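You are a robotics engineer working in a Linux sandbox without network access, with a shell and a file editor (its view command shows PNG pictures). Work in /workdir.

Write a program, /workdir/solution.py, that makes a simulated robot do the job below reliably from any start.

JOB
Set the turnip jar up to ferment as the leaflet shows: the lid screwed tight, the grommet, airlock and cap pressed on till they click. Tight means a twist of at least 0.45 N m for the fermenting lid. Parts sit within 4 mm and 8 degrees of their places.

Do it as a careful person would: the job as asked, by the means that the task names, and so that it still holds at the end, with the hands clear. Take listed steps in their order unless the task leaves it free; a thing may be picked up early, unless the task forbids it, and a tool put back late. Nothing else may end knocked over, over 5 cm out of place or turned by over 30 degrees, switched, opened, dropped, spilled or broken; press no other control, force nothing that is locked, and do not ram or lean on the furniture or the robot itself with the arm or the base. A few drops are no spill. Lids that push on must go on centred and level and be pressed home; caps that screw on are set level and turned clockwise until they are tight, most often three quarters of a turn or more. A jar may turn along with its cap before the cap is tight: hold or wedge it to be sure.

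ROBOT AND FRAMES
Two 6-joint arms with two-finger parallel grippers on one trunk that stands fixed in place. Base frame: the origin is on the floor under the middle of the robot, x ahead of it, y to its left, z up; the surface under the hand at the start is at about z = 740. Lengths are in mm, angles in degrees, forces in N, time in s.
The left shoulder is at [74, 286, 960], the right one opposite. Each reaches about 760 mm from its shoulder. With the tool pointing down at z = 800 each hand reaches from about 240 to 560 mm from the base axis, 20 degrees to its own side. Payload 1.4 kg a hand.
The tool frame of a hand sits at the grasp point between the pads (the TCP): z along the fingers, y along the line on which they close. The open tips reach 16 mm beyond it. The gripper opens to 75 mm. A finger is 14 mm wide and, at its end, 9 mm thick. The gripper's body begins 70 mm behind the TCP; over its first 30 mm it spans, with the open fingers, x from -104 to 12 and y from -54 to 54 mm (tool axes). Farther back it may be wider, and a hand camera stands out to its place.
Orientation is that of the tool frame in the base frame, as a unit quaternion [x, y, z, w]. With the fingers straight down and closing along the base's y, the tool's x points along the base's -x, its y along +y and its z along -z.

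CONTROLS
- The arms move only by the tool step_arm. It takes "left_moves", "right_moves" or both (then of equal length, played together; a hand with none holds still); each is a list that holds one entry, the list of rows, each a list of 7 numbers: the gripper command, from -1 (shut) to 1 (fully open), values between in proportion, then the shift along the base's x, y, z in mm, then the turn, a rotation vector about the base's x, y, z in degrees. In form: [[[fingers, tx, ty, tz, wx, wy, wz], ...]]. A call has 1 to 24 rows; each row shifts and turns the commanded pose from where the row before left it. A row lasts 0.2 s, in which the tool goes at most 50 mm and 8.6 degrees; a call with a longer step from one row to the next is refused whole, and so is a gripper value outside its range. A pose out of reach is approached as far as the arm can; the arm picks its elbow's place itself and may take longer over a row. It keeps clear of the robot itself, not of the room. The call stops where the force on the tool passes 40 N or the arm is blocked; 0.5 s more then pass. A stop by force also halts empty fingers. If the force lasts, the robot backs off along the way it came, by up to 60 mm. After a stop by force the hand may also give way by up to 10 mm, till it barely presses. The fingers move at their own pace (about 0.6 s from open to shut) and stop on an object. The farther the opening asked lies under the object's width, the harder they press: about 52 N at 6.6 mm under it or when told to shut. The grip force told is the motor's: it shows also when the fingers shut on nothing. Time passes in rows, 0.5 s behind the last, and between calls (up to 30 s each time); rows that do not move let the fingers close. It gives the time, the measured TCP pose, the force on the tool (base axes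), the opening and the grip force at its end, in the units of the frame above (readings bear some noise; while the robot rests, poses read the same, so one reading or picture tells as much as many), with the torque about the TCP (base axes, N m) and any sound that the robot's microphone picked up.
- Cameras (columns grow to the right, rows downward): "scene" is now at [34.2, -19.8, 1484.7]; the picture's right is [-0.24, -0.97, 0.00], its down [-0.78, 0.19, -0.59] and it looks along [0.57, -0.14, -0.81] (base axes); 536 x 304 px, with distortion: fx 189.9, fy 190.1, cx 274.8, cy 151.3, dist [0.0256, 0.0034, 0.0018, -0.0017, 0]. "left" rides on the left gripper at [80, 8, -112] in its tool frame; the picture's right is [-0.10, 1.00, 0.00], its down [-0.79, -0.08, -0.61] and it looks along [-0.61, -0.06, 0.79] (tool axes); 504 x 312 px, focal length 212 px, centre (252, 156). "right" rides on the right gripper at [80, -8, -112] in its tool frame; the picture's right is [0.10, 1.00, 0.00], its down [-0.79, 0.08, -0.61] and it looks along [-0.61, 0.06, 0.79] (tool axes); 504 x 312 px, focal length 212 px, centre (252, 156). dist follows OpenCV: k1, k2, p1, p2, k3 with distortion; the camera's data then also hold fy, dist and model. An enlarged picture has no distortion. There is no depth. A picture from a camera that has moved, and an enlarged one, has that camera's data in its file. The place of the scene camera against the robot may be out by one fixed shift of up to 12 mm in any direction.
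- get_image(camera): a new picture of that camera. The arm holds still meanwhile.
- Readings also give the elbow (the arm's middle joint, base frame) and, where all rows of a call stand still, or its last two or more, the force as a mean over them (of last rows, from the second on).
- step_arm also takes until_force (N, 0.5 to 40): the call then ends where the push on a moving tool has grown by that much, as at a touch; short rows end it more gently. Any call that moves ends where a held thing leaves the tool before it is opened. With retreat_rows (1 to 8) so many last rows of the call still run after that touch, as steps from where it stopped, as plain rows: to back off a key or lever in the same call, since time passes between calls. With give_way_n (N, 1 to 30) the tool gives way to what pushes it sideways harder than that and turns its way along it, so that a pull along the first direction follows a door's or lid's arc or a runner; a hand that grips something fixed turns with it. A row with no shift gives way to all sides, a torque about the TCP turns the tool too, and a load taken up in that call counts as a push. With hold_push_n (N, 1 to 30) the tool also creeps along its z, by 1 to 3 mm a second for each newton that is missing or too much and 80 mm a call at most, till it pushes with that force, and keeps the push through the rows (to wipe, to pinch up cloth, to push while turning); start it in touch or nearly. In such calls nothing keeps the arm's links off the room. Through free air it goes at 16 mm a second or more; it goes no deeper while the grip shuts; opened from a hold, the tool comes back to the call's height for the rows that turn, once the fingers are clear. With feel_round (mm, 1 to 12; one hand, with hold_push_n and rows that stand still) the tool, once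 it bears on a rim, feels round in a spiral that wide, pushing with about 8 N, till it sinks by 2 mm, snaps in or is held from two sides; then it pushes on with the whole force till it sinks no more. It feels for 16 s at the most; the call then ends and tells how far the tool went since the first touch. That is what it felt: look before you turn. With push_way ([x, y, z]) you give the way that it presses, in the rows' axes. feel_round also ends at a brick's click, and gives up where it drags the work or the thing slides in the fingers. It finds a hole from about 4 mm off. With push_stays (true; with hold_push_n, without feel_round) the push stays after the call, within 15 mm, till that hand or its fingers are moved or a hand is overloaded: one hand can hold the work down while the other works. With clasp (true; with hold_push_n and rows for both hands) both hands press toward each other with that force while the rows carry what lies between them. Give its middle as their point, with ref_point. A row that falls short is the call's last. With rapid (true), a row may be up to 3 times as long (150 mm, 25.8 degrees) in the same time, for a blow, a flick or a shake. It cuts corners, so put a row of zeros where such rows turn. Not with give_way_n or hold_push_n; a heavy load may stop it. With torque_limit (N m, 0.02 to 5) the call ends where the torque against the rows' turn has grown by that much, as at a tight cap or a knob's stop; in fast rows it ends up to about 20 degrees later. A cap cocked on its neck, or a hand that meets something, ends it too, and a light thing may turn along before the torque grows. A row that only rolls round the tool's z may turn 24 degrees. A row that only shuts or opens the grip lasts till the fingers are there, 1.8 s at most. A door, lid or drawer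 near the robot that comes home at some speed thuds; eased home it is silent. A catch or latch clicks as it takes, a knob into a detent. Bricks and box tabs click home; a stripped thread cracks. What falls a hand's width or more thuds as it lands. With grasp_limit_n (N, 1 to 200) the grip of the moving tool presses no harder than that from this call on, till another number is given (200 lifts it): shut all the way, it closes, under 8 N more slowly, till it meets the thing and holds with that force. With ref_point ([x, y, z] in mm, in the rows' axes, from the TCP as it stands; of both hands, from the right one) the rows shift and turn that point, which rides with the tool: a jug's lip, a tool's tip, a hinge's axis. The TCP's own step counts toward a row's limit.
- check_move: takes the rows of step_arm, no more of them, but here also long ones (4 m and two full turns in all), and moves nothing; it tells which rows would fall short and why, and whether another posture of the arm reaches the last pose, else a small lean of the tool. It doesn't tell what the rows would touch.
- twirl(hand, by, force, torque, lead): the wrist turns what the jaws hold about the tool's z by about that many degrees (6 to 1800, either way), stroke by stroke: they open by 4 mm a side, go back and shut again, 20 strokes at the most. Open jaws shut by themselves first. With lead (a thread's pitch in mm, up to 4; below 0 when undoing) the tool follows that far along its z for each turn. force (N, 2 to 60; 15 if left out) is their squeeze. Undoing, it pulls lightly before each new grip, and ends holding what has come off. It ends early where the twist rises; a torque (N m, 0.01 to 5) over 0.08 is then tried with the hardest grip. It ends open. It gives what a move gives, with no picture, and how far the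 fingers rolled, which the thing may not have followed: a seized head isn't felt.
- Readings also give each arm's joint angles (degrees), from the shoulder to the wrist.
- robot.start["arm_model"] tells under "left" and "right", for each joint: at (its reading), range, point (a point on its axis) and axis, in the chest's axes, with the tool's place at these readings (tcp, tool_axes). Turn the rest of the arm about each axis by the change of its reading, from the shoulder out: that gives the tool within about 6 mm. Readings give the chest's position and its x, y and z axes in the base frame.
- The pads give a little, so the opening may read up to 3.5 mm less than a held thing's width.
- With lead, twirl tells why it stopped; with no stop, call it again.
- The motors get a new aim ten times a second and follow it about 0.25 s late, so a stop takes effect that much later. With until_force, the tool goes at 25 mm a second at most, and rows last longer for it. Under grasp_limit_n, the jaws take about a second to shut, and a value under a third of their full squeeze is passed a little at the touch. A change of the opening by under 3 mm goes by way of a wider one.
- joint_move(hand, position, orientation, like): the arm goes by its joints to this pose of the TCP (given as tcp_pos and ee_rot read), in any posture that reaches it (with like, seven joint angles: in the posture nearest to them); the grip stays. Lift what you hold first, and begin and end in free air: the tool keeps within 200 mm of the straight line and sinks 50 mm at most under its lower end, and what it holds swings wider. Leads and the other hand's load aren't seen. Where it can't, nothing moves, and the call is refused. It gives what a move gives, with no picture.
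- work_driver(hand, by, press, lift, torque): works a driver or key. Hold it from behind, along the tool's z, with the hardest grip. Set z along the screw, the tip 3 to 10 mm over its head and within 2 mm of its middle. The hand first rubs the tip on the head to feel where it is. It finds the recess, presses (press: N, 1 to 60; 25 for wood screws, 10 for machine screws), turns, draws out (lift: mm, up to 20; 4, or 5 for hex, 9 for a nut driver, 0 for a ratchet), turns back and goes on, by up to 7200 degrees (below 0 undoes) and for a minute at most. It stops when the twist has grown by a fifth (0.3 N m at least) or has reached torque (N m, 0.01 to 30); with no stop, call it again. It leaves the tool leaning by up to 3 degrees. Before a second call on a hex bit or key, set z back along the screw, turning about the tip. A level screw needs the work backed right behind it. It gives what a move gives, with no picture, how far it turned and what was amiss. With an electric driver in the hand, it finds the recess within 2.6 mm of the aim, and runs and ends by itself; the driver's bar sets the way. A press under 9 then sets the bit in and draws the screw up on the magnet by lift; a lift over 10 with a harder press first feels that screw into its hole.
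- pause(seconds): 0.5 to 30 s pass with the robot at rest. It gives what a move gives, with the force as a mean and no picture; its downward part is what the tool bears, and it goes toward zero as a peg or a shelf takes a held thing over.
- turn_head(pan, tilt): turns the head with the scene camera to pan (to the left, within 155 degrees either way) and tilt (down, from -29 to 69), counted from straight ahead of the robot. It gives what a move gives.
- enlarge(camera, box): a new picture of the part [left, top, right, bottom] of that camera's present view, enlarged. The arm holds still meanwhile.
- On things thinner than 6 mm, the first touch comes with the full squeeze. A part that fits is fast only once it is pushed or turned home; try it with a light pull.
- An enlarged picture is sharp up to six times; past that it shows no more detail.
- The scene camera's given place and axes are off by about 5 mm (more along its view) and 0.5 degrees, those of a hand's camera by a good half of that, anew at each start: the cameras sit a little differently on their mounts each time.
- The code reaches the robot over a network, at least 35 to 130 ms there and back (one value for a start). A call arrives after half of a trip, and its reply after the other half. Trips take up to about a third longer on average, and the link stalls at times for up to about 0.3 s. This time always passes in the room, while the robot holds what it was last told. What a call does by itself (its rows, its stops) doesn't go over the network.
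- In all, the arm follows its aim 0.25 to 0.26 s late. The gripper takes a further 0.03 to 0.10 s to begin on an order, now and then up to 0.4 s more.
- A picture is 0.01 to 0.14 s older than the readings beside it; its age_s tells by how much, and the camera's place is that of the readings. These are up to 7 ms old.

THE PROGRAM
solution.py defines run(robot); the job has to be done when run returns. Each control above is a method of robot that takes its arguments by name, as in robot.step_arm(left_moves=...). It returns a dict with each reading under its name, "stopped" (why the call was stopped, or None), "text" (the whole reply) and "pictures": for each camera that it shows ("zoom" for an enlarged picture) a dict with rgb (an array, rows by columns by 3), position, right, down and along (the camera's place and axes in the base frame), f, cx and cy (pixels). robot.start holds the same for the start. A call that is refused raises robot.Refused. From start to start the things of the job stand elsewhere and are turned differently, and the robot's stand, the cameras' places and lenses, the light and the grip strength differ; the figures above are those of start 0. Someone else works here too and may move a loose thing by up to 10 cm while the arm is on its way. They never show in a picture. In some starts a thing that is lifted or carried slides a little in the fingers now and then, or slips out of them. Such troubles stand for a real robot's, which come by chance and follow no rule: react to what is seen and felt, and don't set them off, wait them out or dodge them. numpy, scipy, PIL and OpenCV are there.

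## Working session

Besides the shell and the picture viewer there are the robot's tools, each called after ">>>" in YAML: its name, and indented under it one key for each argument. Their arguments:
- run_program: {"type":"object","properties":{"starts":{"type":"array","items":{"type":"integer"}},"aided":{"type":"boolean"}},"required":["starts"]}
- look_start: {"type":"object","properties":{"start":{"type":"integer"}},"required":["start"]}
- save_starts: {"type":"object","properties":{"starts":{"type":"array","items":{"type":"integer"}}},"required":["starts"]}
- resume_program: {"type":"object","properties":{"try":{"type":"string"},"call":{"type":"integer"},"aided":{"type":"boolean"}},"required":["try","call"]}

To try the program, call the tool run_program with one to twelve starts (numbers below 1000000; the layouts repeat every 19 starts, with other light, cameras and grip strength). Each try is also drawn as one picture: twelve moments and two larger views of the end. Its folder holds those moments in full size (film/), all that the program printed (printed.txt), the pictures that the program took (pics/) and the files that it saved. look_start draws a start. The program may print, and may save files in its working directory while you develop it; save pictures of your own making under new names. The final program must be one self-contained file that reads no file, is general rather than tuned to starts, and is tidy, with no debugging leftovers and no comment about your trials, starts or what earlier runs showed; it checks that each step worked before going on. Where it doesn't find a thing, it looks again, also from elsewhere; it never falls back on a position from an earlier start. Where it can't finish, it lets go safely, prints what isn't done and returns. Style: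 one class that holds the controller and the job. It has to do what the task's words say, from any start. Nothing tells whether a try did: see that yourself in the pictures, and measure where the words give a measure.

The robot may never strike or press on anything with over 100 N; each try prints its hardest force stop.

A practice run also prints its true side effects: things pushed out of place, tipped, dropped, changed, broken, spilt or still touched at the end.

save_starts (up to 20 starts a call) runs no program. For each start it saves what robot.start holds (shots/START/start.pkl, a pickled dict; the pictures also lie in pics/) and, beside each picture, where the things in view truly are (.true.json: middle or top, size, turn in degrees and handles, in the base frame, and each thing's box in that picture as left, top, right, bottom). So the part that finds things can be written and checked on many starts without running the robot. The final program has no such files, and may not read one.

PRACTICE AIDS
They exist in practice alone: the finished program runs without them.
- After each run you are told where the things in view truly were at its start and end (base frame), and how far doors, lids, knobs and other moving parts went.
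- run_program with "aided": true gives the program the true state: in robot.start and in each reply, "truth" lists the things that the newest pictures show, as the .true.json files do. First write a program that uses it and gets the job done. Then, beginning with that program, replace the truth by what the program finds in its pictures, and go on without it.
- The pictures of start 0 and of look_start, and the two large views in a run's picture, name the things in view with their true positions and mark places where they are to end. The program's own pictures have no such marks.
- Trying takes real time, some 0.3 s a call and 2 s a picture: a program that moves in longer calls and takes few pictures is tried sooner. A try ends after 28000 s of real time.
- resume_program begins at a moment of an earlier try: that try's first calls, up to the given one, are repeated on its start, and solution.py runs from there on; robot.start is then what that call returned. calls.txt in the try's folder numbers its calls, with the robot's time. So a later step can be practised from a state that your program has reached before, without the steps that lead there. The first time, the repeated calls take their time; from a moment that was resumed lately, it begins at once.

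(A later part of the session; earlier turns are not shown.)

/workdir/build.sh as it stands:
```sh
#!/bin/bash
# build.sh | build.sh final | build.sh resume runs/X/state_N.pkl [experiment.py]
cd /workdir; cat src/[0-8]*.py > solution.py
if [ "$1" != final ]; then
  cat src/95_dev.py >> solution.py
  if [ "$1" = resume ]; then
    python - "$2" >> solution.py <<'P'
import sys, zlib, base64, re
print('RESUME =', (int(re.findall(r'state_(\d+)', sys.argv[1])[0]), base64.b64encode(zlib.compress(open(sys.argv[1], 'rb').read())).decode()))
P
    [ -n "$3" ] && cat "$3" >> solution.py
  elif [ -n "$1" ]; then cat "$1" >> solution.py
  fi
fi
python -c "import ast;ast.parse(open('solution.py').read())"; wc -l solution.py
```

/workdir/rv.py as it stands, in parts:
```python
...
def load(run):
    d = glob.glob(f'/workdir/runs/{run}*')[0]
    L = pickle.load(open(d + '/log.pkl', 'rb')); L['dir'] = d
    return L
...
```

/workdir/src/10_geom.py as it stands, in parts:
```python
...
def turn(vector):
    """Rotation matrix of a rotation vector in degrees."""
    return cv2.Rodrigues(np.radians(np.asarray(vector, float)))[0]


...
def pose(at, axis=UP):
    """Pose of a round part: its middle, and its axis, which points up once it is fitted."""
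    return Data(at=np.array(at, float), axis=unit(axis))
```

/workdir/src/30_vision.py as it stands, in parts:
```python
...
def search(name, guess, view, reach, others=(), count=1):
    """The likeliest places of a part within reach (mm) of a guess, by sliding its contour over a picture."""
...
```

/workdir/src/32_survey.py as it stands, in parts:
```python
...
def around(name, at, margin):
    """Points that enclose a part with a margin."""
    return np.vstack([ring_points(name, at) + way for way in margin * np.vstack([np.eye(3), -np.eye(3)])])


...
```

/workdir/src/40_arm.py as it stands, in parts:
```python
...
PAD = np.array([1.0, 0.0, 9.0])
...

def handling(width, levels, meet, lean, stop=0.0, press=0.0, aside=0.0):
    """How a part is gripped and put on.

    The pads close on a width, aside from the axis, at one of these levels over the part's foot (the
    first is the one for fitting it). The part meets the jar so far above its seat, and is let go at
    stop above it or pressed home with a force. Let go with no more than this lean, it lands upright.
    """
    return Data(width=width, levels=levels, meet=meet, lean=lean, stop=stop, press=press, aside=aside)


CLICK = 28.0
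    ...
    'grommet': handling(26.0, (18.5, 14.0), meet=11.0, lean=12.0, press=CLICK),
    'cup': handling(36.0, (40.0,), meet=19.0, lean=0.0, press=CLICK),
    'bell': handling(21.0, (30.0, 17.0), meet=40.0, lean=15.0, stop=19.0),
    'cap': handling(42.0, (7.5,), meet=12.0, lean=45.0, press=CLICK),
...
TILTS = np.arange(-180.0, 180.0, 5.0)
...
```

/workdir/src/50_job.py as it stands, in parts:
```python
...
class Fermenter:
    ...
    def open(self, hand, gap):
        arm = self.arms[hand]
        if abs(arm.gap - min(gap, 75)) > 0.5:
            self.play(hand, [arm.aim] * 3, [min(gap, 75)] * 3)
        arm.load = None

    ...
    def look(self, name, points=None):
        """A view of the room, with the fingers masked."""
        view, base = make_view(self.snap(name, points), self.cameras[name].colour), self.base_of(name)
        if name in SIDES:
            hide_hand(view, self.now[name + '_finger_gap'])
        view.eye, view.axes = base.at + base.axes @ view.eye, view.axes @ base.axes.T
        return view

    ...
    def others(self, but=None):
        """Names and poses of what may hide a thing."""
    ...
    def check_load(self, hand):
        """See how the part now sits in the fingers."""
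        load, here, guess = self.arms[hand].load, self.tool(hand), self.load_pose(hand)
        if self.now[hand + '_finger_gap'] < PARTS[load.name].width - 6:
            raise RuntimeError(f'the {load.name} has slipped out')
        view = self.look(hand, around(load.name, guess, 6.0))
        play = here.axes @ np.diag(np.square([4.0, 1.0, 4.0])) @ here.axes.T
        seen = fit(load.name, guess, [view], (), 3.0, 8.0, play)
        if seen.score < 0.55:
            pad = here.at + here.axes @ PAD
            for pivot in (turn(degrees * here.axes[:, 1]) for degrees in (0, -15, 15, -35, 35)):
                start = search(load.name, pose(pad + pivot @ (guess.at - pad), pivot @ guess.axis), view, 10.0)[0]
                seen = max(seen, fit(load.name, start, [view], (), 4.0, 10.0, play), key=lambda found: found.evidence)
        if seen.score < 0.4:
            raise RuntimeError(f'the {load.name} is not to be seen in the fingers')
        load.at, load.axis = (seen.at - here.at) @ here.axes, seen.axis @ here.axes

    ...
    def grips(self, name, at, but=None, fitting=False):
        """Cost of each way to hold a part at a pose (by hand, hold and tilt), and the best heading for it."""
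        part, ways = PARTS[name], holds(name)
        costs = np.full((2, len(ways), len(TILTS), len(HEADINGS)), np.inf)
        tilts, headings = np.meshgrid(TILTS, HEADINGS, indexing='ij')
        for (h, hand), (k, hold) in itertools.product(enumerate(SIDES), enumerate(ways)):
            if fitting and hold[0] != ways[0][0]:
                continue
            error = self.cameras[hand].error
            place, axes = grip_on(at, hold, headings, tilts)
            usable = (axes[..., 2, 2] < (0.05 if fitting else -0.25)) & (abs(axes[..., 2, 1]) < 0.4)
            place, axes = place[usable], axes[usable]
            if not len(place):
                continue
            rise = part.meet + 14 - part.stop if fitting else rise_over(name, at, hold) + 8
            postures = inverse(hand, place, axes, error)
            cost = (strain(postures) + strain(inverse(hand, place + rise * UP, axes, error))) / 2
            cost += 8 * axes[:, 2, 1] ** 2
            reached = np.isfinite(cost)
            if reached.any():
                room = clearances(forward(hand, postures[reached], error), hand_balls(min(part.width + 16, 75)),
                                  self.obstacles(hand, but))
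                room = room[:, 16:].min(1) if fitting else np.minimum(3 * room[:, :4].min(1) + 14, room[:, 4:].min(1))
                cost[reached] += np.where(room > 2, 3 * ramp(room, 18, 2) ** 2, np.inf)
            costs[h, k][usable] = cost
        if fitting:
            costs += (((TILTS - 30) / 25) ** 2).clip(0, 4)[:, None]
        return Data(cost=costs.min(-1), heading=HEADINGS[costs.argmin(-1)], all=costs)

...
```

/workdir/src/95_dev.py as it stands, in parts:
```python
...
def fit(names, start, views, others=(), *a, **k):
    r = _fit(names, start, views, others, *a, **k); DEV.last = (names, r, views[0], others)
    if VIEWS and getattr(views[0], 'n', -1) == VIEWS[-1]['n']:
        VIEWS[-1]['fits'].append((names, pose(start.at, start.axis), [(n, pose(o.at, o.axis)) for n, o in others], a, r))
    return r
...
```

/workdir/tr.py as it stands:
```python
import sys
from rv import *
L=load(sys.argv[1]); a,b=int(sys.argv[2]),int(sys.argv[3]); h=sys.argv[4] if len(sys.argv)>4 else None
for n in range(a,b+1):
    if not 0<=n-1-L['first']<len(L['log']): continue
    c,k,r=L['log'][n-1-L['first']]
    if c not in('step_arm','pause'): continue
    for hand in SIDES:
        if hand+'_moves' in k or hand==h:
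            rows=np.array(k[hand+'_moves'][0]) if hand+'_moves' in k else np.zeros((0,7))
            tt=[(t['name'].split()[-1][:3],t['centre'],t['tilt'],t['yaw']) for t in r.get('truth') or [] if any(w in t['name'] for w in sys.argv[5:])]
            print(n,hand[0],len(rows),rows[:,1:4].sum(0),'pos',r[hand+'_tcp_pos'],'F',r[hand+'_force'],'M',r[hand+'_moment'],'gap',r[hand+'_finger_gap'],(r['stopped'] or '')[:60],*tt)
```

```bash
cd /workdir && cat runs/021_start6/printed.txt | cut -c1-200 | head -120
```

```text
[80 120s] --- step 1 weight cpu0
[89 124s] survey ['wei', 'wei', 'gas', 'lid', 'gro', 'cup', 'bel_T163', 'cap'] jar [408.2   3.7 816.4] 98.0 sc0.54
[92 132s] inspect weight sc0.74 seen1.00 [504.5 356.5 754.4] T0.0 err [-2.5 -3.5 -0.6] trueT0 yaw-103.0
[92 132s] pick weight left [0.5 0. ] 25.0 hd20->-40 cost-0.9 
[96 139s] inspect weight sc0.59 seen1.00 [504.3 358.1 755.2] T0.0 err [-2.7 -1.9  0.2] trueT0 yaw-103.0
[101 150s] load sc0.62 seen0.82 gap 53.3 [ 2.8 -0.3 10.5] phi25.0 [492.4 355.7 781.5] T2.6 err [-2.6 -1.3  1.5] trueT3 yaw-103.0
[103 154s] sight sc0.76 seen0.74 jar [407.8   4.3 817.5] T0.3 err [-2.5 -6.4  2.5] trueT0 yaw-81.0
[106 161s] load sc0.67 seen0.83 gap 53.3 [ 2.9 -0.4 11. ] phi24.3 [405.3  10.4 903.9] T0.3 err [-0.7 -5.6  1.9] trueT1 yaw-163.0
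[107 161s] seat sc0.91 seen0.72 follower [408.2   7.5 866.2] T1.4 err [-2.8 -4.5  4.2] trueT0 yaw175.0
[109 165s] load sc0.66 seen0.83 gap 53.3 [ 2.6 -0.4 11.4] phi24.2 [409.9   6.3 906.8] T1.6 err [-1.1 -6.7  1.8] trueT0 yaw-163.0
[110 165s] seat sc0.92 seen0.86 follower [408.1   7.  866.4] T1.3 err [-2.9 -5.   4.4] trueT0 yaw175.0
    touch [-0.6  0.5 32.8] 45.0
    weight lowered [ 0.6  0.5 35.7]
    confirm weight sc0.25 seen0.64 [410.7   6.7 849.8] T4.9 err [ 0.7 -6.3  0.8] trueT0 yaw-163.0 over jar [  2.8   2.4 107.4]
[117 178s] --- step 2 weight cpu6
[126 182s] survey ['wei', 'gas', 'lid', 'gro', 'cup', 'bel_T163', 'cap'] jar [407.8   4.3 817.5] 98.0 sc0.55
[129 190s] inspect weight sc0.76 seen1.00 [304.4 340.1 746.9] T0.0 err [-4.6 -2.9 -0.1] trueT0 yaw90.0
[129 190s] pick weight left [0.5 0. ] 20.0 hd-30->-40 cost-0.8 
[133 197s] inspect weight sc0.72 seen1.00 [303.6 339.4 747.5] T0.0 err [-5.4 -3.6  0.5] trueT0 yaw90.0
[138 208s] load sc0.67 seen0.82 gap 52.8 [ 3.1 -0.8 10.9] phi19.9 [295.  337.9 783.1] T1.4 err [-4.  -4.1  2.1] trueT2 yaw90.0
[140 213s] sight sc0.79 seen0.79 jar [407.6   5.7 815.5] T0.1 err [-2.8 -5.1  0.5] trueT0 yaw-81.0
[143 219s] load sc0.65 seen0.82 gap 52.8 [ 3.7 -0.4 10.1] phi20.2 [408.   11.3 902. ] T0.5 err [-1.  -5.7  2. ] trueT0 yaw80.0
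[144 219s] seat sc0.93 seen0.63 follower [407.8   7.5 866.4] T1.2 err [-2.2 -4.5  4.4] trueT0 yaw176.0
    touch [-0.5  1.3 20.1] 31.0
    weight lowered [ 1.2  0.6 25.3]
    confirm weight sc0.51 seen0.86 [408.9   6.6 865.3] T4.7 err [-0.1 -7.4  2.3] trueT0 yaw79.0 over jar [  1.4   1.  124.8]
[153 238s] --- step 3 gasket cpu12
[162 242s] survey ['gas', 'lid', 'gro', 'cup', 'bel_T163', 'cap'] jar [407.6   5.7 815.5] 97.0 sc0.59
[165 250s] inspect gasket sc0.88 seen1.00 [544.8 220.2 760.6] T0.2 err [-3.2 -3.8 -0.4] trueT0 yaw-88.0
[165 250s] pick gasket left [ 2.6 40. ] 25.0 hd-10->-40 cost-1.0 
[169 258s] inspect gasket sc0.86 seen0.96 [544.1 219.8 761.2] T0.1 err [-3.9 -4.2  0.2] trueT0 yaw-88.0
[174 268s] load sc0.87 seen0.79 gap 9.9 [  0.9 -40.   13. ] phi24.8 [535.9 220.  785.4] T2.3 err [-3.1 -4.   2.4] trueT3 yaw-85.0
[177 275s] sight sc0.85 seen0.76 jar [408.4   5.9 818.1] T0.2 err [-2.  -4.9  3.1] trueT0 yaw-81.0
[180 283s] load sc0.87 seen0.79 gap 9.9 [  0.7 -40.   12.8] phi24.8 [407.    5.3 904. ] T0.8 err [-2.  -4.7  3. ] trueT1 yaw-115.0
[181 283s] seat sc0.78 seen0.50 jar [408.2   6.5 818.5] T0.1 err [-2.2 -4.2  3.5] trueT0 yaw-81.0
    touch [1.1 1.4 4.4] 7.5
    enter [-0.4  1.7 -0.2] [0.8, -0.6, 0.7]
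    gasket lowered [0.3 0.4 0.7]
    press 4.0 [-1.3  0.6 -1.2] [0.2, -0.1, 1.8] [406.9   7.1 890.2] T0.2 err [-3.1 -4.9  2.2] trueT0 yaw-115.0
    confirm gasket sc0.89 seen0.96 [408.8   7.  891.7] T0.3 err [-1.2 -4.   3.7] trueT0 yaw-115.0 over jar [  0.6   0.5 148.2]
[190 305s] --- step 4 lid cpu20
[199 309s] survey ['lid', 'gro', 'cup', 'bel_T163', 'cap'] jar [408.2   6.5 818.5] 99.0 sc0.59
[201 316s] inspect lid sc0.74 seen1.00 [ 566.3 -148.5  765.9] T0.4 err [-0.7 -2.5 -0.1] trueT0 yaw-5.0
[201 316s] pick lid right [11.1  0. ] 30.0 hd10->40 cost-1.5 
[205 323s] inspect lid sc0.72 seen1.00 [ 565.7 -148.9  766.2] T0.5 err [-1.3 -2.9  0.2] trueT0 yaw-5.0
[210 334s] load sc0.81 seen0.84 gap 50.9 [ 7.4  0.5 17. ] phi30.2 [ 557.7 -149.8  787. ] T2.9 err [-0.3 -2.8  1. ] trueT3 yaw-5.0
[212 339s] sight sc0.91 seen0.65 gasket [409.6   9.1 888.7] T0.8 err [-0.4 -1.9  0.7] trueT0 yaw-115.0
[215 345s] load sc0.78 seen0.84 gap 50.9 [ 7.1  0.3 17.4] phi30.2 [410.5   8.  918.3] T0.7 err [ 0.5 -3.   1.3] trueT1 yaw25.0
[216 345s] seat sc0.80 seen0.24 jar [409.7   8.9 816.1] T0.5 err [-0.7 -1.8  1.1] trueT0 yaw-81.0
    touch [ 0.  -0.2  7.3] 16.0
    lid lowered [-1.   0.4  6.9]
    press 4.0 [-0.8 -0.3 -0.4] [1.5, -1.5, 3.7] [408.7   8.8 901.8] T0.5 err [-1.3 -2.2  0.8] trueT0 yaw24.0
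    confirm lid sc0.81 seen0.95 [409.1   9.  903. ] T0.7 err [-0.9 -2.   2. ] trueT0 yaw24.0 over jar [ -0.6   0.1 161.8]
[224 361s] --- step 5 grommet cpu26
    right namespace(cost=np.float64(0.00045143675675453734), tilt=np.float64(30.0), first=np.float64(110.0), last=np.float64(0.0))
    stroke 25.0 0.11 [3.5, 2.1, 20.6] ([([410.0, 11.0, 901.0], 0, 2.0)], [-81.0])
    stroke 50.0 0.13 [3.1, 0.8, 19.9] ([([410.0, 11.0, 900.0], 0, -23.0)], [-81.0])
    stroke 75.0 0.15 [2.8, 1.9, 20.8] ([([410.0, 11.0, 900.0], 0, -48.0)], [-81.0])
    stroke 100.0 0.14 [-0.7, -3.0, 17.4] ([([410.0, 11.0, 900.0], 0, -73.0)], [-81.0])
    stroke 110.0 0.11 [-0.2, -2.2, 17.9] ([([410.0, 11.0, 900.0], 0, -84.0)], [-81.0])
    stroke 25.0 0.17 [2.2, 0.3, 19.4] ([([410.0, 11.0, 900.0], 0, -106.0)], [-81.0])
    stroke 50.0 0.14 [4.2, 3.0, 20.7] ([([410.0, 11.0, 899.0], 0, -131.0)], [-81.0])
    stroke 75.0 0.11 [3.6, 2.2, 19.7] ([([410.0, 11.0, 899.0], 0, -157.0)], [-81.0])
    stroke 100.0 0.15 [-0.3, -2.5, 17.6] ([([410.0, 11.0, 899.0], 0, 179.0)], [-81.0])
    stroke 110.0 0.13 [-1.7, -2.7, 19.1] ([([410.0, 11.0, 899.0], 0, 168.0)], [-81.0])
    stroke 25.0 0.12 [3.6, 0.6, 20.2] ([([410.0, 11.0, 898.0], 0, 144.0)], [-81.0])
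    stroke 50.0 0.12 [2.3, 0.9, 20.2] ([([410.0, 11.0, 898.0], 0, 119.0)], [-81.0])
    stroke 75.0 0.13 [1.7, 0.8, 20.9] ([([410.0, 11.0, 898.0], 0, 94.0)], [-81.0])
    stroke 100.0 0.15 [-0.7, -2.4, 18.4] ([([410.0, 11.0, 897.0], 0, 69.0)], [-81.0])
    stroke 110.0 0.14 [-1.8, -2.7, 18.5] ([([410.0, 11.0, 897.0], 0, 59.0)], [-81.0])
    stroke 25.0 0.12 [1.6, 1.1, 19.7] ([([410.0, 11.0, 897.0], 0, 35.0)], [-81.0])
    stroke 50.0 0.17 [1.3, 1.0, 18.9] ([([410.0, 11.0, 897.0], 0, 10.0)], [-81.0])
    stroke 75.0 0.09 [3.5, 1.0, 19.7] ([([410.0, 11.0, 897.0], 0, -16.0)], [-81.0])
    stroke 100.0 0.1 [-0.7, -2.6, 17.4] ([([410.0, 11.0, 896.0], 0, -41.0)], [-81.0])
    stroke 110.0 0.09 [-2.1, -4.6, 17.6] ([([410.0, 11.0, 896.0], 0, -51.0)], [-81.0])
    stroke 25.0 0.15 [3.8, 0.4, 19.4] ([([410.0, 12.0, 896.0], 0, -75.0)], [-82.0])
    stroke 50.0 0.15 [3.3, 0.7, 19.2] ([([410.0, 12.0, 896.0], 0, -101.0)], [-82.0])
    stroke 75.0 0.15 [3.1, -1.6, 17.8] ([([410.0, 12.0, 895.0], 0, -126.0)], [-82.0])
    stroke 100.0 0.09 [-0.3, -4.4, 17.7] ([([410.0, 12.0, 895.0], 0, -151.0)], [-82.0])
    stroke 110.0 0.41 [-0.3, -4.2, 16.6] ([([410.0, 12.0, 895.0], 0, -160.0)], [-82.0])
[299 534s] --- step 5 grommet cpu28
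[308 537s] survey ['gro', 'cup', 'bel_T163', 'cap'] jar [408.7   9.6 816.1] 96.0 sc0.56
    namespace(cost=np.float64(0.49249932588988715), hand='left', by=0, aslant=np.float64(10.0), tilt=np.float64(40.0))
    handle 12.3 [-2.6 -1.   4. ] ([([413.0, 12.0, 895.0], 0, -160.0)], [-82.0])
    namespace(cost=np.float64(0.1603519249891823), tilt=np.float64(20.0), first=np.float64(100.0), last=np.float64(-10.0))
    stroke 4.0 0.66 [6.4, 1.9, 16.1] ([([412.0, 11.0, 895.0], 0, -160.0)], [-82.0])
    stroke 8.0 1.0 [6.2, 1.8, 17.8] ([([412.0, 11.0, 895.0], 0, -162.0)], [-82.0])
[326 582s] --- step 5 grommet cpu31
[336 589s] survey ['gro', 'cup', 'bel_T163', 'cap'] jar [411.3   9.5 816.1] 97.0 sc0.56
[339 597s] inspect grommet sc0.84 seen1.00 [ 382.5 -104.7  758.3] T0.0 err [-8.5  2.3 -0.7] trueT2 yaw-89.0
[339 597s] pick grommet right [7.8 0. ] 40.0 hd20->40 cost-0.7 
[343 605s] inspect grommet sc0.01 seen1.00 None
[343 605s] RAISE pick the grommet has moved sc0.01 seen1.00
Trying again: the grommet has moved
[343 605s] --- step 5 grommet cpu36
[352 609s] survey ['gro_T90', 'cup', 'bel_T163', 'cap'] jar [411.3   9.5 816.1] 97.0 sc0.56
[355 618s] inspect grommet sc0.82 seen1.00 [ 467.1 -126.7  760. ] T89.5 err [-1.9 -0.7 -1. ] trueT90 yaw-97.0
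[355 618s] pick grommet right [7.8 0. ] 90.0 hd-7->40 cost2.9 
[359 626s] inspect grommet sc0.87 seen1.00 [ 466.3 -127.3  760.4] T89.3 err [-2.7 -1.3 -0.6] trueT90 yaw-97.0
[364 637s] load sc0.89 seen0.69 gap 24.8 [7.8 0.  8.3] phi89.8 [ 462.1 -129.1  785. ] T90.8 err [-2.9 -2.1 -0. ] trueT91 yaw-97.0
[367 645s] sight sc0.84 seen0.81 lid [407.2   7.3 896.1] T0.5 err [-4.8 -3.7  1.1] trueT0 yaw-162.0
[370 651s] load sc0.51 seen0.68 gap 24.8 [ 2.3  1.7 -0.4] phi83.5 [399.2   4.4 937.4] T8.4 err [-11.8  -8.6   6.4] trueT2 yaw-41.0
[371 651s] seat sc0.53 seen0.82 lid [409.2   7.7 897.1] T0.8 err [-2.8 -3.3  2.1] trueT0 yaw-162.0
[373 657s] load sc0.44 seen0.70 gap 24.8 [ 4.1  4.  -8.5] phi58.1 [400.6   3.5 934.2] T25.5 err [-18.4 -12.5   6.2] trueT10 yaw-41.0
[374 657s] seat sc0.64 seen0.84 lid [409.8   7.1 896.7] T0.5 err [-2.2 -3.9  1.7] trueT0 yaw-162.0
[377 668s] load sc0.38 seen0.59 gap 24.8 [15.2  1.4 -3.8] phi27.2 [410.6   7.2 926.1] T31.8 err [-14.4 -10.8   0.1] trueT33 yaw-45.0
[378 668s] seat sc0.80 seen0.89 lid [411.3   8.2 896.1] T0.9 err [-0.7 -2.8  1.1] trueT0 yaw-162.0
[378 668s] RAISE step the grommet does not line up sc0.80 seen0.89
Trying again: the grommet does not line up
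Traceback (most recent call last):
  File "solution.py", line 1902, in run
    globals().get('experiment', Fermenter.work)(DEV.bot)
    ~~~~~~~~~~~~~~~~~~~~~~~~~~~~~~~~~~~~~~~~~~~^^^^^^^^^
  File "solution.py", line 1810, in work
    self.step()
    ~~~~~~~~~^^
  File "solution.py", line 1845, in new
    r = old(self, *a, **k)
  File "solution.py", line 1801, in step
    self.insert(plan, name)
```

```bash
cd /workdir && python rv.py 021 364 367 370 371 373 377; python tr.py 021 360 378 right grommet
```

```text
360 r 17 [ -2.6   0.5 -25.1] pos [477.4, -128.1, 776.3] F [-1.4, -1.1, -0.1] M [-0.02, -0.05, 0.01] gap 43.8  ('gro', [469.0, -126.0, 761.0], 90, -97.0)
361 r 12 [ 0.3  0.1 -4.3] pos [476.7, -127.5, 771.8] F [3.4, 1.0, 0.5] M [-0.01, 0.0, 0.01] gap 43.8  ('gro', [469.0, -126.0, 761.0], 90, -97.0)
362 r 6 [0. 0. 0.] pos [476.6, -127.5, 771.8] F [-2.0, -0.8, 0.1] M [0.01, 0.0, 0.01] gap 24.8  ('gro', [469.0, -125.0, 761.0], 90, -97.0)
363 r 7 [-0.2 -0.1 45.1] pos [472.6, -129.6, 796.1] F [-0.1, 0.0, -2.5] M [0.04, -0.04, 0.02] gap 24.8  ('gro', [465.0, -127.0, 785.0], 91, -97.0)
365 r 24 [37.  58.  59.5] pos [515.2, -76.4, 861.2] F [5.2, 1.8, -1.3] M [-0.05, 0.08, -0.09] gap 24.8  ('gro', [514.0, -73.0, 856.0], 36, -57.0)
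366 r 12 [-69.6  -9.7  83.8] pos [450.5, -81.0, 949.8] F [4.8, 1.8, -2.8] M [-0.01, 0.14, -0.02] gap 24.8  ('gro', [450.0, -76.0, 950.0], 4, -42.0)
368 r 7 [-32.1  85.3 -16.2] pos [407.8, 2.9, 935.7] F [-2.2, -3.1, 1.7] M [-0.02, 0.07, 0.07] gap 24.8  ('gro', [406.0, 8.0, 936.0], 3, -40.0)
369 r 15 [  0.    0.  -11.1] pos [412.6, 6.9, 930.9] F [-0.5, -1.2, 1.2] M [-0.03, 0.03, 0.0] gap 24.8  ('gro', [411.0, 13.0, 931.0], 2, -41.0)
372 r 22 [ 9.5  2.7 -2.3] pos [421.3, 8.8, 928.3] F [-1.6, -0.2, -0.6] M [0.02, -0.02, 0.0] gap 24.8  ('gro', [419.0, 16.0, 928.0], 10, -41.0)
375 r 24 [  5.5   4.5 -10.8] pos [428.7, 15.5, 928.9] F [-3.7, -3.6, 1.4] M [0.06, -0.08, 0.07] gap 24.8  ('gro', [426.0, 21.0, 925.0], 24, -44.0)
376 r 24 [ 0.7 -3.4  9.7] pos [429.1, 12.0, 930.8] F [-0.7, -0.6, -1.2] M [0.04, -0.05, -0.01] gap 24.8  ('gro', [425.0, 18.0, 926.0], 33, -45.0)
```

View /workdir/tmp/a.png

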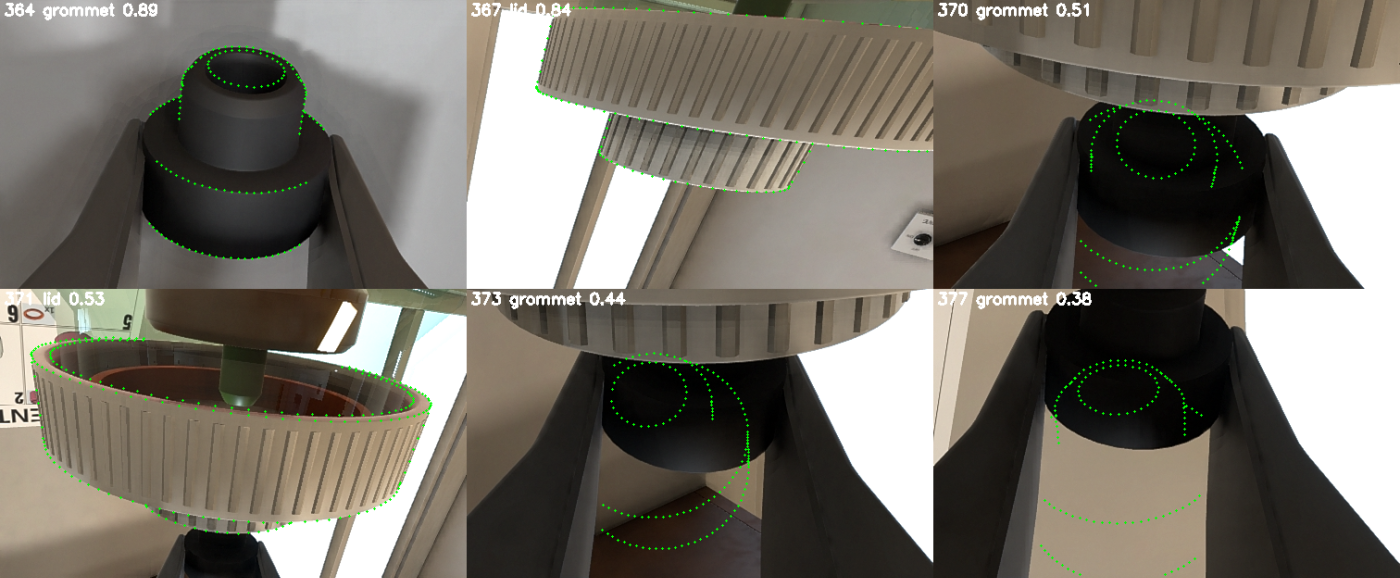

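View /workdir/runs/021_start6/film.png

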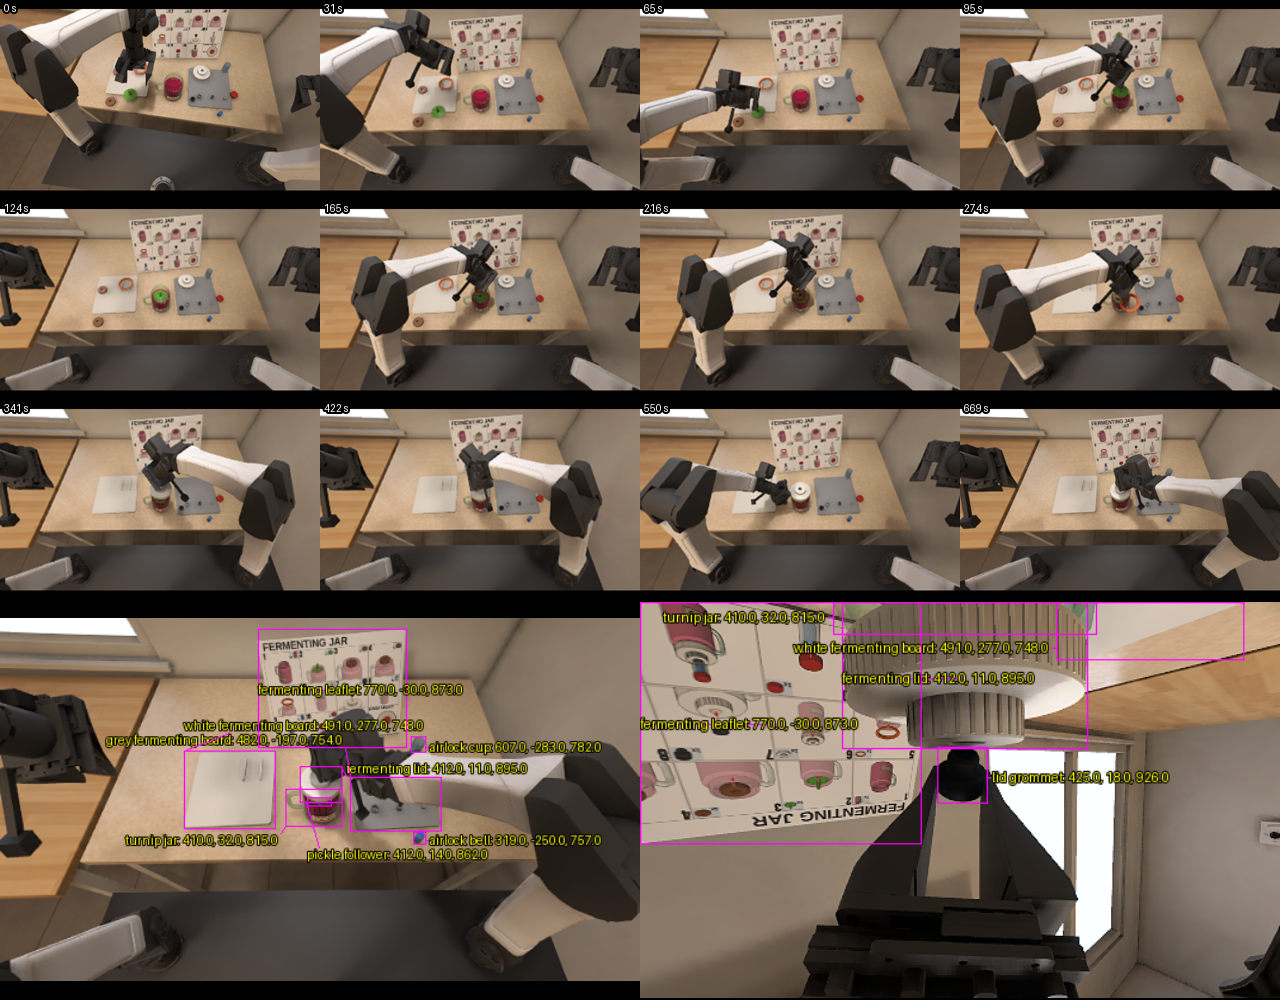

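```bash
cd /workdir && python - <<'P'
p='src/50_job.py'; s=open(p).read()
a=s.index("        view = self.look(hand, around(load.name, guess, 6.0))")
b=s.index("        load.at, load.axis = (seen.at - here.at) @ here.axes, seen.axis @ here.axes")
s=s[:a]+"""        view, others = self.look(hand, around(load.name, guess, 8.0)), self.others(load)
        play = here.axes @ np.diag(np.square([4.0, 0.7, 4.0])) @ here.axes.T
        seen = fit(load.name, guess, [view], others, 3.0, 8.0, play)
        if seen.score < 0.6:
            pad = here.at + here.axes @ PAD
            for pivot in (turn(degrees * here.axes[:, 1]) for degrees in (0, -15, 15, -35, 35)):
                start = pose(pad + pivot @ (guess.at - pad), pivot @ guess.axis)
                start.at += here.axes @ ((search(load.name, start, view, 10.0)[0].at - start.at) @ here.axes * [1, 0, 1])
                other = fit(load.name, start, [view], others, 4.0, 10.0, play)
                seen = other if other.evidence > seen.evidence + 0.06 else seen
        if seen.score < 0.45:
            raise RuntimeError(f'the {load.name} is not to be seen in the fingers')
"""+s[b:]
s=s.replace("costs += (((TILTS - 30) / 25) ** 2).clip(0, 4)[:, None]","costs += (((TILTS - 30) / 25) ** 2).clip(0, 4)[:, None] + 8 * (TILTS[:, None] > part.tilt)")
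open(p,'w').write(s)
p='src/40_arm.py'; s=open(p).read()
s=s.replace("def handling(width, levels, meet, lean, stop=0.0, press=0.0, aside=0.0):","def handling(width, levels, meet, lean, stop=0.0, press=0.0, aside=0.0, tilt=55.0):")
s=s.replace("press=press, aside=aside)","press=press, aside=aside, tilt=tilt)")
s=s.replace("meet=19.0, lean=0.0, press=CLICK)","meet=19.0, lean=0.0, press=CLICK, tilt=70.0)")
s=s.replace("meet=40.0, lean=15.0, stop=19.0)","meet=40.0, lean=15.0, stop=19.0, tilt=95.0)")
open(p,'w').write(s)
P
./build.sh resume runs/021_start6/state_326.pkl
```

```text
1910 solution.py
```

>>> resume_program:
  try: "021_start6"
  call: 326
  aided: true

```text
start 6: the program ran to its end; ended at 950 s after 198 calls; force stops 0; side effects: none; picture: runs/022_start6/film.png
truly, at the start (base frame, mm): turnip jar middle [407.0, 32.0, 815.0], turned -81.0 degrees; pickle follower middle [366.0, 247.0, 772.0], turned -155.0 degrees; stoneware weight middle [507.0, 360.0, 755.0], turned -103.0 degrees; stoneware weight middle [309.0, 343.0, 747.0], turned 90.0 degrees; jar gasket middle [548.0, 224.0, 761.0], turned -88.0 degrees; airlock bell middle [319.0, -250.0, 757.0], turned 129.0 degrees; fermenting lid middle [567.0, -146.0, 766.0], turned -5.0 degrees; lid grommet middle [381.0, -104.0, 758.0], turned -91.0 degrees; airlock cup middle [607.0, -283.0, 782.0], turned -83.0 degrees; airlock cap middle [448.0, -335.0, 752.0], turned -151.0 degrees; white fermenting board middle [491.0, 277.0, 748.0], turned -88.0 degrees; grey fermenting board middle [482.0, -197.0, 754.0], turned -87.0 degrees
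truly, at the end (base frame, mm): turnip jar middle [410.0, 31.0, 815.0], turned -82.0 degrees; pickle follower middle [412.0, 13.0, 862.0], turned 176.0 degrees; airlock bell middle [319.0, 174.0, 750.0], turned 135.0 degrees; fermenting lid middle [413.0, 10.0, 895.0], turned -162.0 degrees; lid grommet middle [413.0, 10.0, 913.0], turned -140.0 degrees; airlock cup middle [413.0, 10.0, 940.0], turned -43.0 degrees; airlock cap middle [448.0, -335.0, 752.0], turned -151.0 degrees; white fermenting board middle [491.0, 277.0, 748.0], turned -88.0 degrees; grey fermenting board middle [481.0, -197.0, 754.0], turned -87.0 degrees
7   3.7 928.4] T2.1 err [ -2.3  -6.3 -11.6] trueT1 yaw-43.0
    confirm cup sc0.83 seen0.95 [415.2  10.  938.7] T1.2 err [ 2.2  0.  -1.3] trueT0 yaw-43.0 over jar [  1.9   1.2 198.6]
[458 831s] --- step 7 bell cpu35
[467 835s] survey ['bel_T163', 'cap'] jar [413.2   8.8 815.1] 97.0 sc0.55
[470 845s] inspect bell sc0.77 seen1.00 [ 318.7 -252.8  755.2] T170.3 err [-0.3 -2.8 -1.8] trueT0 yaw129.0
[470 845s] pick bell right [0. 0.] 145.0 hd-21->45 cost9.2 (array([313.5, 168. , 750.5]), array([0.7, 0.7, 0. ]))
[474 857s] inspect bell sc0.81 seen1.00 [ 318.6 -255.   756.1] T170.8 err [-0.4 -5.  -0.9] trueT0 yaw129.0
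[479 869s] load sc0.67 seen0.63 gap 19.4 [1.7 0.  9.5] phi149.7 [ 311.9 -252.6  790.7] T176.0 err [-1.1 -5.6 -1.3] trueT4 yaw125.0
[482 880s] load sc0.35 seen0.51 gap 19.4 [0.7 0.  8.1] phi148.1 [315.6 171.4 790.1] T88.5 err [-3.4 -0.6  4.1] trueT86 yaw153.0
[486 891s] --- step 7 bell cpu48
[496 898s] survey ['bel_T88', 'cap'] jar [413.2   8.8 815.1] 97.0 sc0.56
[499 905s] inspect bell sc0.74 seen1.00 [313.5 171.1 749.8] T84.8 err [-5.5 -2.9 -0.2] trueT90 yaw135.0
[502 917s] inspect bell sc0.55 seen1.00 [314.2 171.5 751.5] T90.0 err [-4.8 -2.5  1.5] trueT90 yaw135.0
[502 917s] pick bell left [13.  0.] 65.0 hd-136->-40 cost2.0 
[506 924s] inspect bell sc0.35 seen1.00 None
[506 924s] RAISE pick the bell has moved sc0.35 seen1.00
Trying again: the bell has moved
[506 924s] --- step 7 bell cpu54
[516 932s] survey ['bel_T90', 'cap'] jar [413.2   8.8 815.1] 97.0 sc0.55
[520 943s] inspect bell sc0.66 seen1.00 [314.8 171.3 751.2] T90.4 err [-4.2 -2.7  1.2] trueT90 yaw135.0
[520 943s] pick bell left [13.  0.] 65.0 hd-137->-40 cost1.9 
[524 950s] inspect bell sc0.37 seen1.00 None
[524 950s] RAISE pick the bell has moved sc0.37 seen1.00
Trying again: the bell has moved
Traceback (most recent call last):
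  File "solution.py", line 1904, in run
    globals().get('experiment', Fermenter.work)(DEV.bot)
    ~~~~~~~~~~~~~~~~~~~~~~~~~~~~~~~~~~~~~~~~~~~^^^^^^^^^
  File "solution.py", line 1812, in work
    self.step()
    ~~~~~~~~~^^
  File "solution.py", line 1847, in new
    r = old(self, *a, **k)
  File "solution.py", line 1799, in step
    plan = self.fetch(name)
  File "solution.py", line 1470, in fetch
    self.pick(thing, plan)
    ~~~~~~~~~^^^^^^^^^^^^^
  File "solution.py", line 1847, in new
    r = old(self, *a, **k)
  File "solution.py", line 1488, in pick
    raise RuntimeError(f'the {name} has moved')
RuntimeError: the bell has moved

[524 950s] END cpu58
```

```bash
cd /workdir && cat runs/022_start6/printed.txt | cut -c1-190 | head -62; python rv.py 022 470 474 479 482 502 506
```

```text
[328 586s] RESYNC right [ 0.1 -0.2 -1.8  0.8 -0.   0.1]
[328 586s] --- step 5 grommet cpu1
[338 593s] survey ['gro', 'cup', 'bel_T163', 'cap'] jar [411.3   9.5 816.1] 97.0 sc0.53
[341 601s] inspect grommet sc0.83 seen1.00 [ 379.5 -105.2  758.5] T0.0 err [-1.5 -1.2  0.5] trueT0 yaw-91.0
[341 601s] pick grommet right [7.8 0. ] 40.0 hd20->40 cost-1.0 
[345 609s] inspect grommet sc0.02 seen1.00 None
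[345 609s] RAISE pick the grommet has moved sc0.02 seen1.00
Trying again: the grommet has moved
[345 609s] --- step 5 grommet cpu5
[354 614s] survey ['gro_T89', 'cup', 'bel_T163', 'cap'] jar [411.3   9.5 816.1] 96.0 sc0.56
[357 627s] inspect grommet sc0.82 seen1.00 [ 469.1 -125.1  760.3] T89.1 err [-0.9 -2.1 -0.7] trueT90 yaw-83.0
[357 627s] pick grommet right [7.8 0. ] 100.0 hd7->43 cost5.1 (array([309.5, 168. , 751.2]), array([0.6, 0.6, 0.5]))
[361 639s] inspect grommet sc0.85 seen1.00 [ 468.  -125.3  761.1] T89.1 err [-2.  -2.3  0.1] trueT90 yaw-83.0
[366 651s] load sc0.90 seen0.65 gap 24.9 [ 5.2 -0.2  2.5] phi97.5 [ 462.5 -127.6  789.9] T88.9 err [-1.5 -2.6  0.9] trueT90 yaw-81.0
[369 660s] load sc0.87 seen0.66 gap 24.9 [4.3 0.2 2.8] phi97.3 [305.3 161.4 783.8] T60.9 err [-2.7 -0.6  2.8] trueT62 yaw-47.0
[373 671s] --- step 5 grommet cpu21
[383 677s] survey ['gro_T58', 'cup', 'bel_T163', 'cap'] jar [411.3   9.5 816.1] 97.0 sc0.54
[386 685s] inspect grommet sc0.85 seen1.00 [306.  168.  751.5] T60.8 err [-6.  -3.   0.5] trueT60 yaw-48.0
[386 685s] pick grommet left [7.8 0. ] 35.0 hd59->-40 cost-0.9 
[390 694s] inspect grommet sc0.92 seen1.00 [306.2 169.5 751.8] T60.6 err [-5.8 -1.5  0.8] trueT60 yaw-48.0
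[395 705s] load sc0.91 seen0.70 gap 24.5 [ 6.1 -0.2 11.8] phi33.9 [299.1 171.6 791. ] T60.8 err [-4.9 -1.4  3. ] trueT60 yaw-45.0
[397 710s] sight sc0.85 seen1.00 lid [412.1   7.7 898.2] T0.3 err [-0.9 -2.3  3.2] trueT0 yaw-162.0
[400 716s] load sc0.92 seen0.70 gap 24.5 [ 6.4 -0.5 11.9] phi33.9 [409.    9.6 933.1] T0.8 err [-1.  -2.4  3.1] trueT1 yaw-139.0
[401 716s] seat sc0.77 seen0.91 lid [411.9   7.8 898. ] T0.2 err [-1.1 -2.2  3. ] trueT0 yaw-162.0
    touch [-0.3  0.5  3.4] 11.0
    grommet lowered [-0.3  0.5  3.4]
    press 4.0 [-1.1  0.5  1.8] [-1.8, 2.0, 3.1] [410.8   8.3 917.8] T0.1 err [-2.2 -1.7  1.8] trueT0 yaw-139.0
    press 8.0 [-1.8  0.7  0.7] [-1.3, 0.5, 6.7] [410.    8.5 916.7] T0.2 err [-3.  -1.5  0.7] trueT1 yaw-139.0
    press 12.0 [-3.4  0.8 -1.1] [-0.7, 0.9, 10.6] [408.3   8.6 914.9] T0.7 err [-4.7 -1.4 -1.1] trueT0 yaw-139.0
    press 16.0 [-4.5  0.8 -2.5] [0.2, -0.3, 13.9] [407.2   8.7 913.5] T1.2 err [-5.8 -1.3 -2.5] trueT0 yaw-139.0
    press 20.0 [-5.5  0.6 -4. ] [-2.4, 1.1, 18.2] [406.1   8.5 912. ] T1.4 err [-6.9 -1.5 -4. ] trueT0 yaw-139.0
    press 24.0 [-7.5  2.  -8.3] [-0.9, 0.6, 20.7] [403.9  10.  907.7] T2.0 err [-9.1 -0.  -8.3] trueT0 yaw-139.0
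    press 28.0 [ -9.2   1.5 -12.1] [-0.1, 0.6, 23.9] [402.1   9.5 903.9] T2.4 err [-10.9  -0.5 -12.1] trueT0 yaw-139.0
    confirm grommet sc0.91 seen0.85 [412.7   7.5 918.5] T0.4 err [-0.3 -2.5  3.5] trueT0 yaw-139.0 over jar [  0.9  -0.3 176.3]
[415 749s] --- step 6 cup cpu28
[424 754s] survey ['cup', 'bel_T163', 'cap'] jar [411.9   7.8 817.2] 97.0 sc0.55
[427 762s] inspect cup sc0.82 seen1.00 [ 610.6 -286.9  778.5] T1.3 err [ 3.6 -3.9 -3.5] trueT0 yaw-83.0
[427 762s] pick cup right [5.9 0. ] 30.0 hd-0->40 cost-1.5 
[431 770s] inspect cup sc0.75 seen1.00 [ 608.3 -288.6  779.6] T1.4 err [ 1.3 -5.6 -2.4] trueT0 yaw-83.0
[436 782s] load sc0.81 seen0.60 gap 35.1 [4.6 0.5 9.5] phi32.1 [ 600.7 -289.1  804. ] T2.2 err [ 1.7 -6.1 -1. ] trueT2 yaw-83.0
[439 789s] sight sc0.86 seen0.82 lid [413.4   9.4 896.5] T0.7 err [ 0.4 -0.6  1.5] trueT0 yaw-162.0
[442 795s] load sc0.83 seen0.59 gap 35.1 [4.1 0.4 9.7] phi32.3 [416.2   6.8 965.6] T0.6 err [ 2.2 -1.2  0.6] trueT1 yaw-43.0
[443 795s] seat sc0.79 seen0.70 lid [413.2   8.8 896. ] T0.6 err [ 0.2 -1.2  1. ] trueT0 yaw-162.0
    touch [ 0.9 -0.1  8.3] 19.0
    cup lowered [ 0.9 -0.1  8.3]
[448 810s] SOUND heard: snap
    press 4.0 [0.4 0.1 0.1] [-1.7, -1.2, 2.5] [413.6   8.8 939.6] T0.2 err [ 1.6 -1.2 -0.4] trueT1 yaw-43.0
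    press 8.0 [-0.2 -0.2 -0.8] [-1.3, -1.7, 8.2] [413.    8.5 938.7] T0.2 err [ 1.  -1.5 -1.3] trueT1 yaw-43.0
    press 12.0 [-0.8 -1.  -1.5] [-1.8, -1.1, 10.5] [412.4   7.7 938. ] T0.5 err [ 0.4 -2.3 -2. ] trueT1 yaw-43.0
    press 16.0 [-1.7 -1.7 -2.8] [-1.8, -1.1, 16.9] [411.5   7.  936.7] T0.6 err [-0.5 -3.  -3.3] trueT1 yaw-43.0
    press 20.0 [-1.7 -3.  -4.1] [-1.1, -0.3, 19.8] [411.4   5.6 935.4] T1.3 err [-0.6 -4.4 -4.6] trueT1 yaw-43.0
    press 24.0 [ -3.2  -4.4 -10.4] [-0.2, -0.2, 22.8] [409.8   4.1 929. ] T2.0 err [ -2.2  -5.9 -11. ] trueT1 yaw-43.0
    press 28.0 [ -3.3  -4.8 -11.1] [0.8, -1.0, 26.6] [409.7   3.7 928.4] T2.1 err [ -2.3  -6.3 -11.6] trueT1 yaw-43.0
    confirm cup sc0.83 seen0.95 [415.2  10.  938.7] T1.2 err [ 2.2  0.  -1.3] trueT0 yaw-43.0 over jar [  1.9   1.2 198.6]
[458 831s] --- step 7 bell cpu35
[467 835s] survey ['bel_T163', 'cap'] jar [413.2   8.8 815.1] 97.0 sc0.55
[470 845s] inspect bell sc0.77 seen1.00 [ 318.7 -252.8  755.2] T170.3 err [-0.3 -2.8 -1.8] trueT0 yaw129.0
[470 845s] pick bell right [0. 0.] 145.0 hd-21->45 cost9.2 (array([313.5, 168. , 750.5]), array([0.7, 0.7, 0. ]))
[474 857s] inspect bell sc0.81 seen1.00 [ 318.6 -255.   756.1] T170.8 err [-0.4 -5.  -0.9] trueT0 yaw129.0
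[479 869s] load sc0.67 seen0.63 gap 19.4 [1.7 0.  9.5] phi149.7 [ 311.9 -252.6  790.7] T176.0 err [-1.1 -5.6 -1.3] trueT4 yaw125.0
[482 880s] load sc0.35 seen0.51 gap 19.4 [0.7 0.  8.1] phi148.1 [315.6 171.4 790.1] T88.5 err [-3.4 -0.6  4.1] trueT86 yaw153.0
[486 891s] --- step 7 bell cpu48
```

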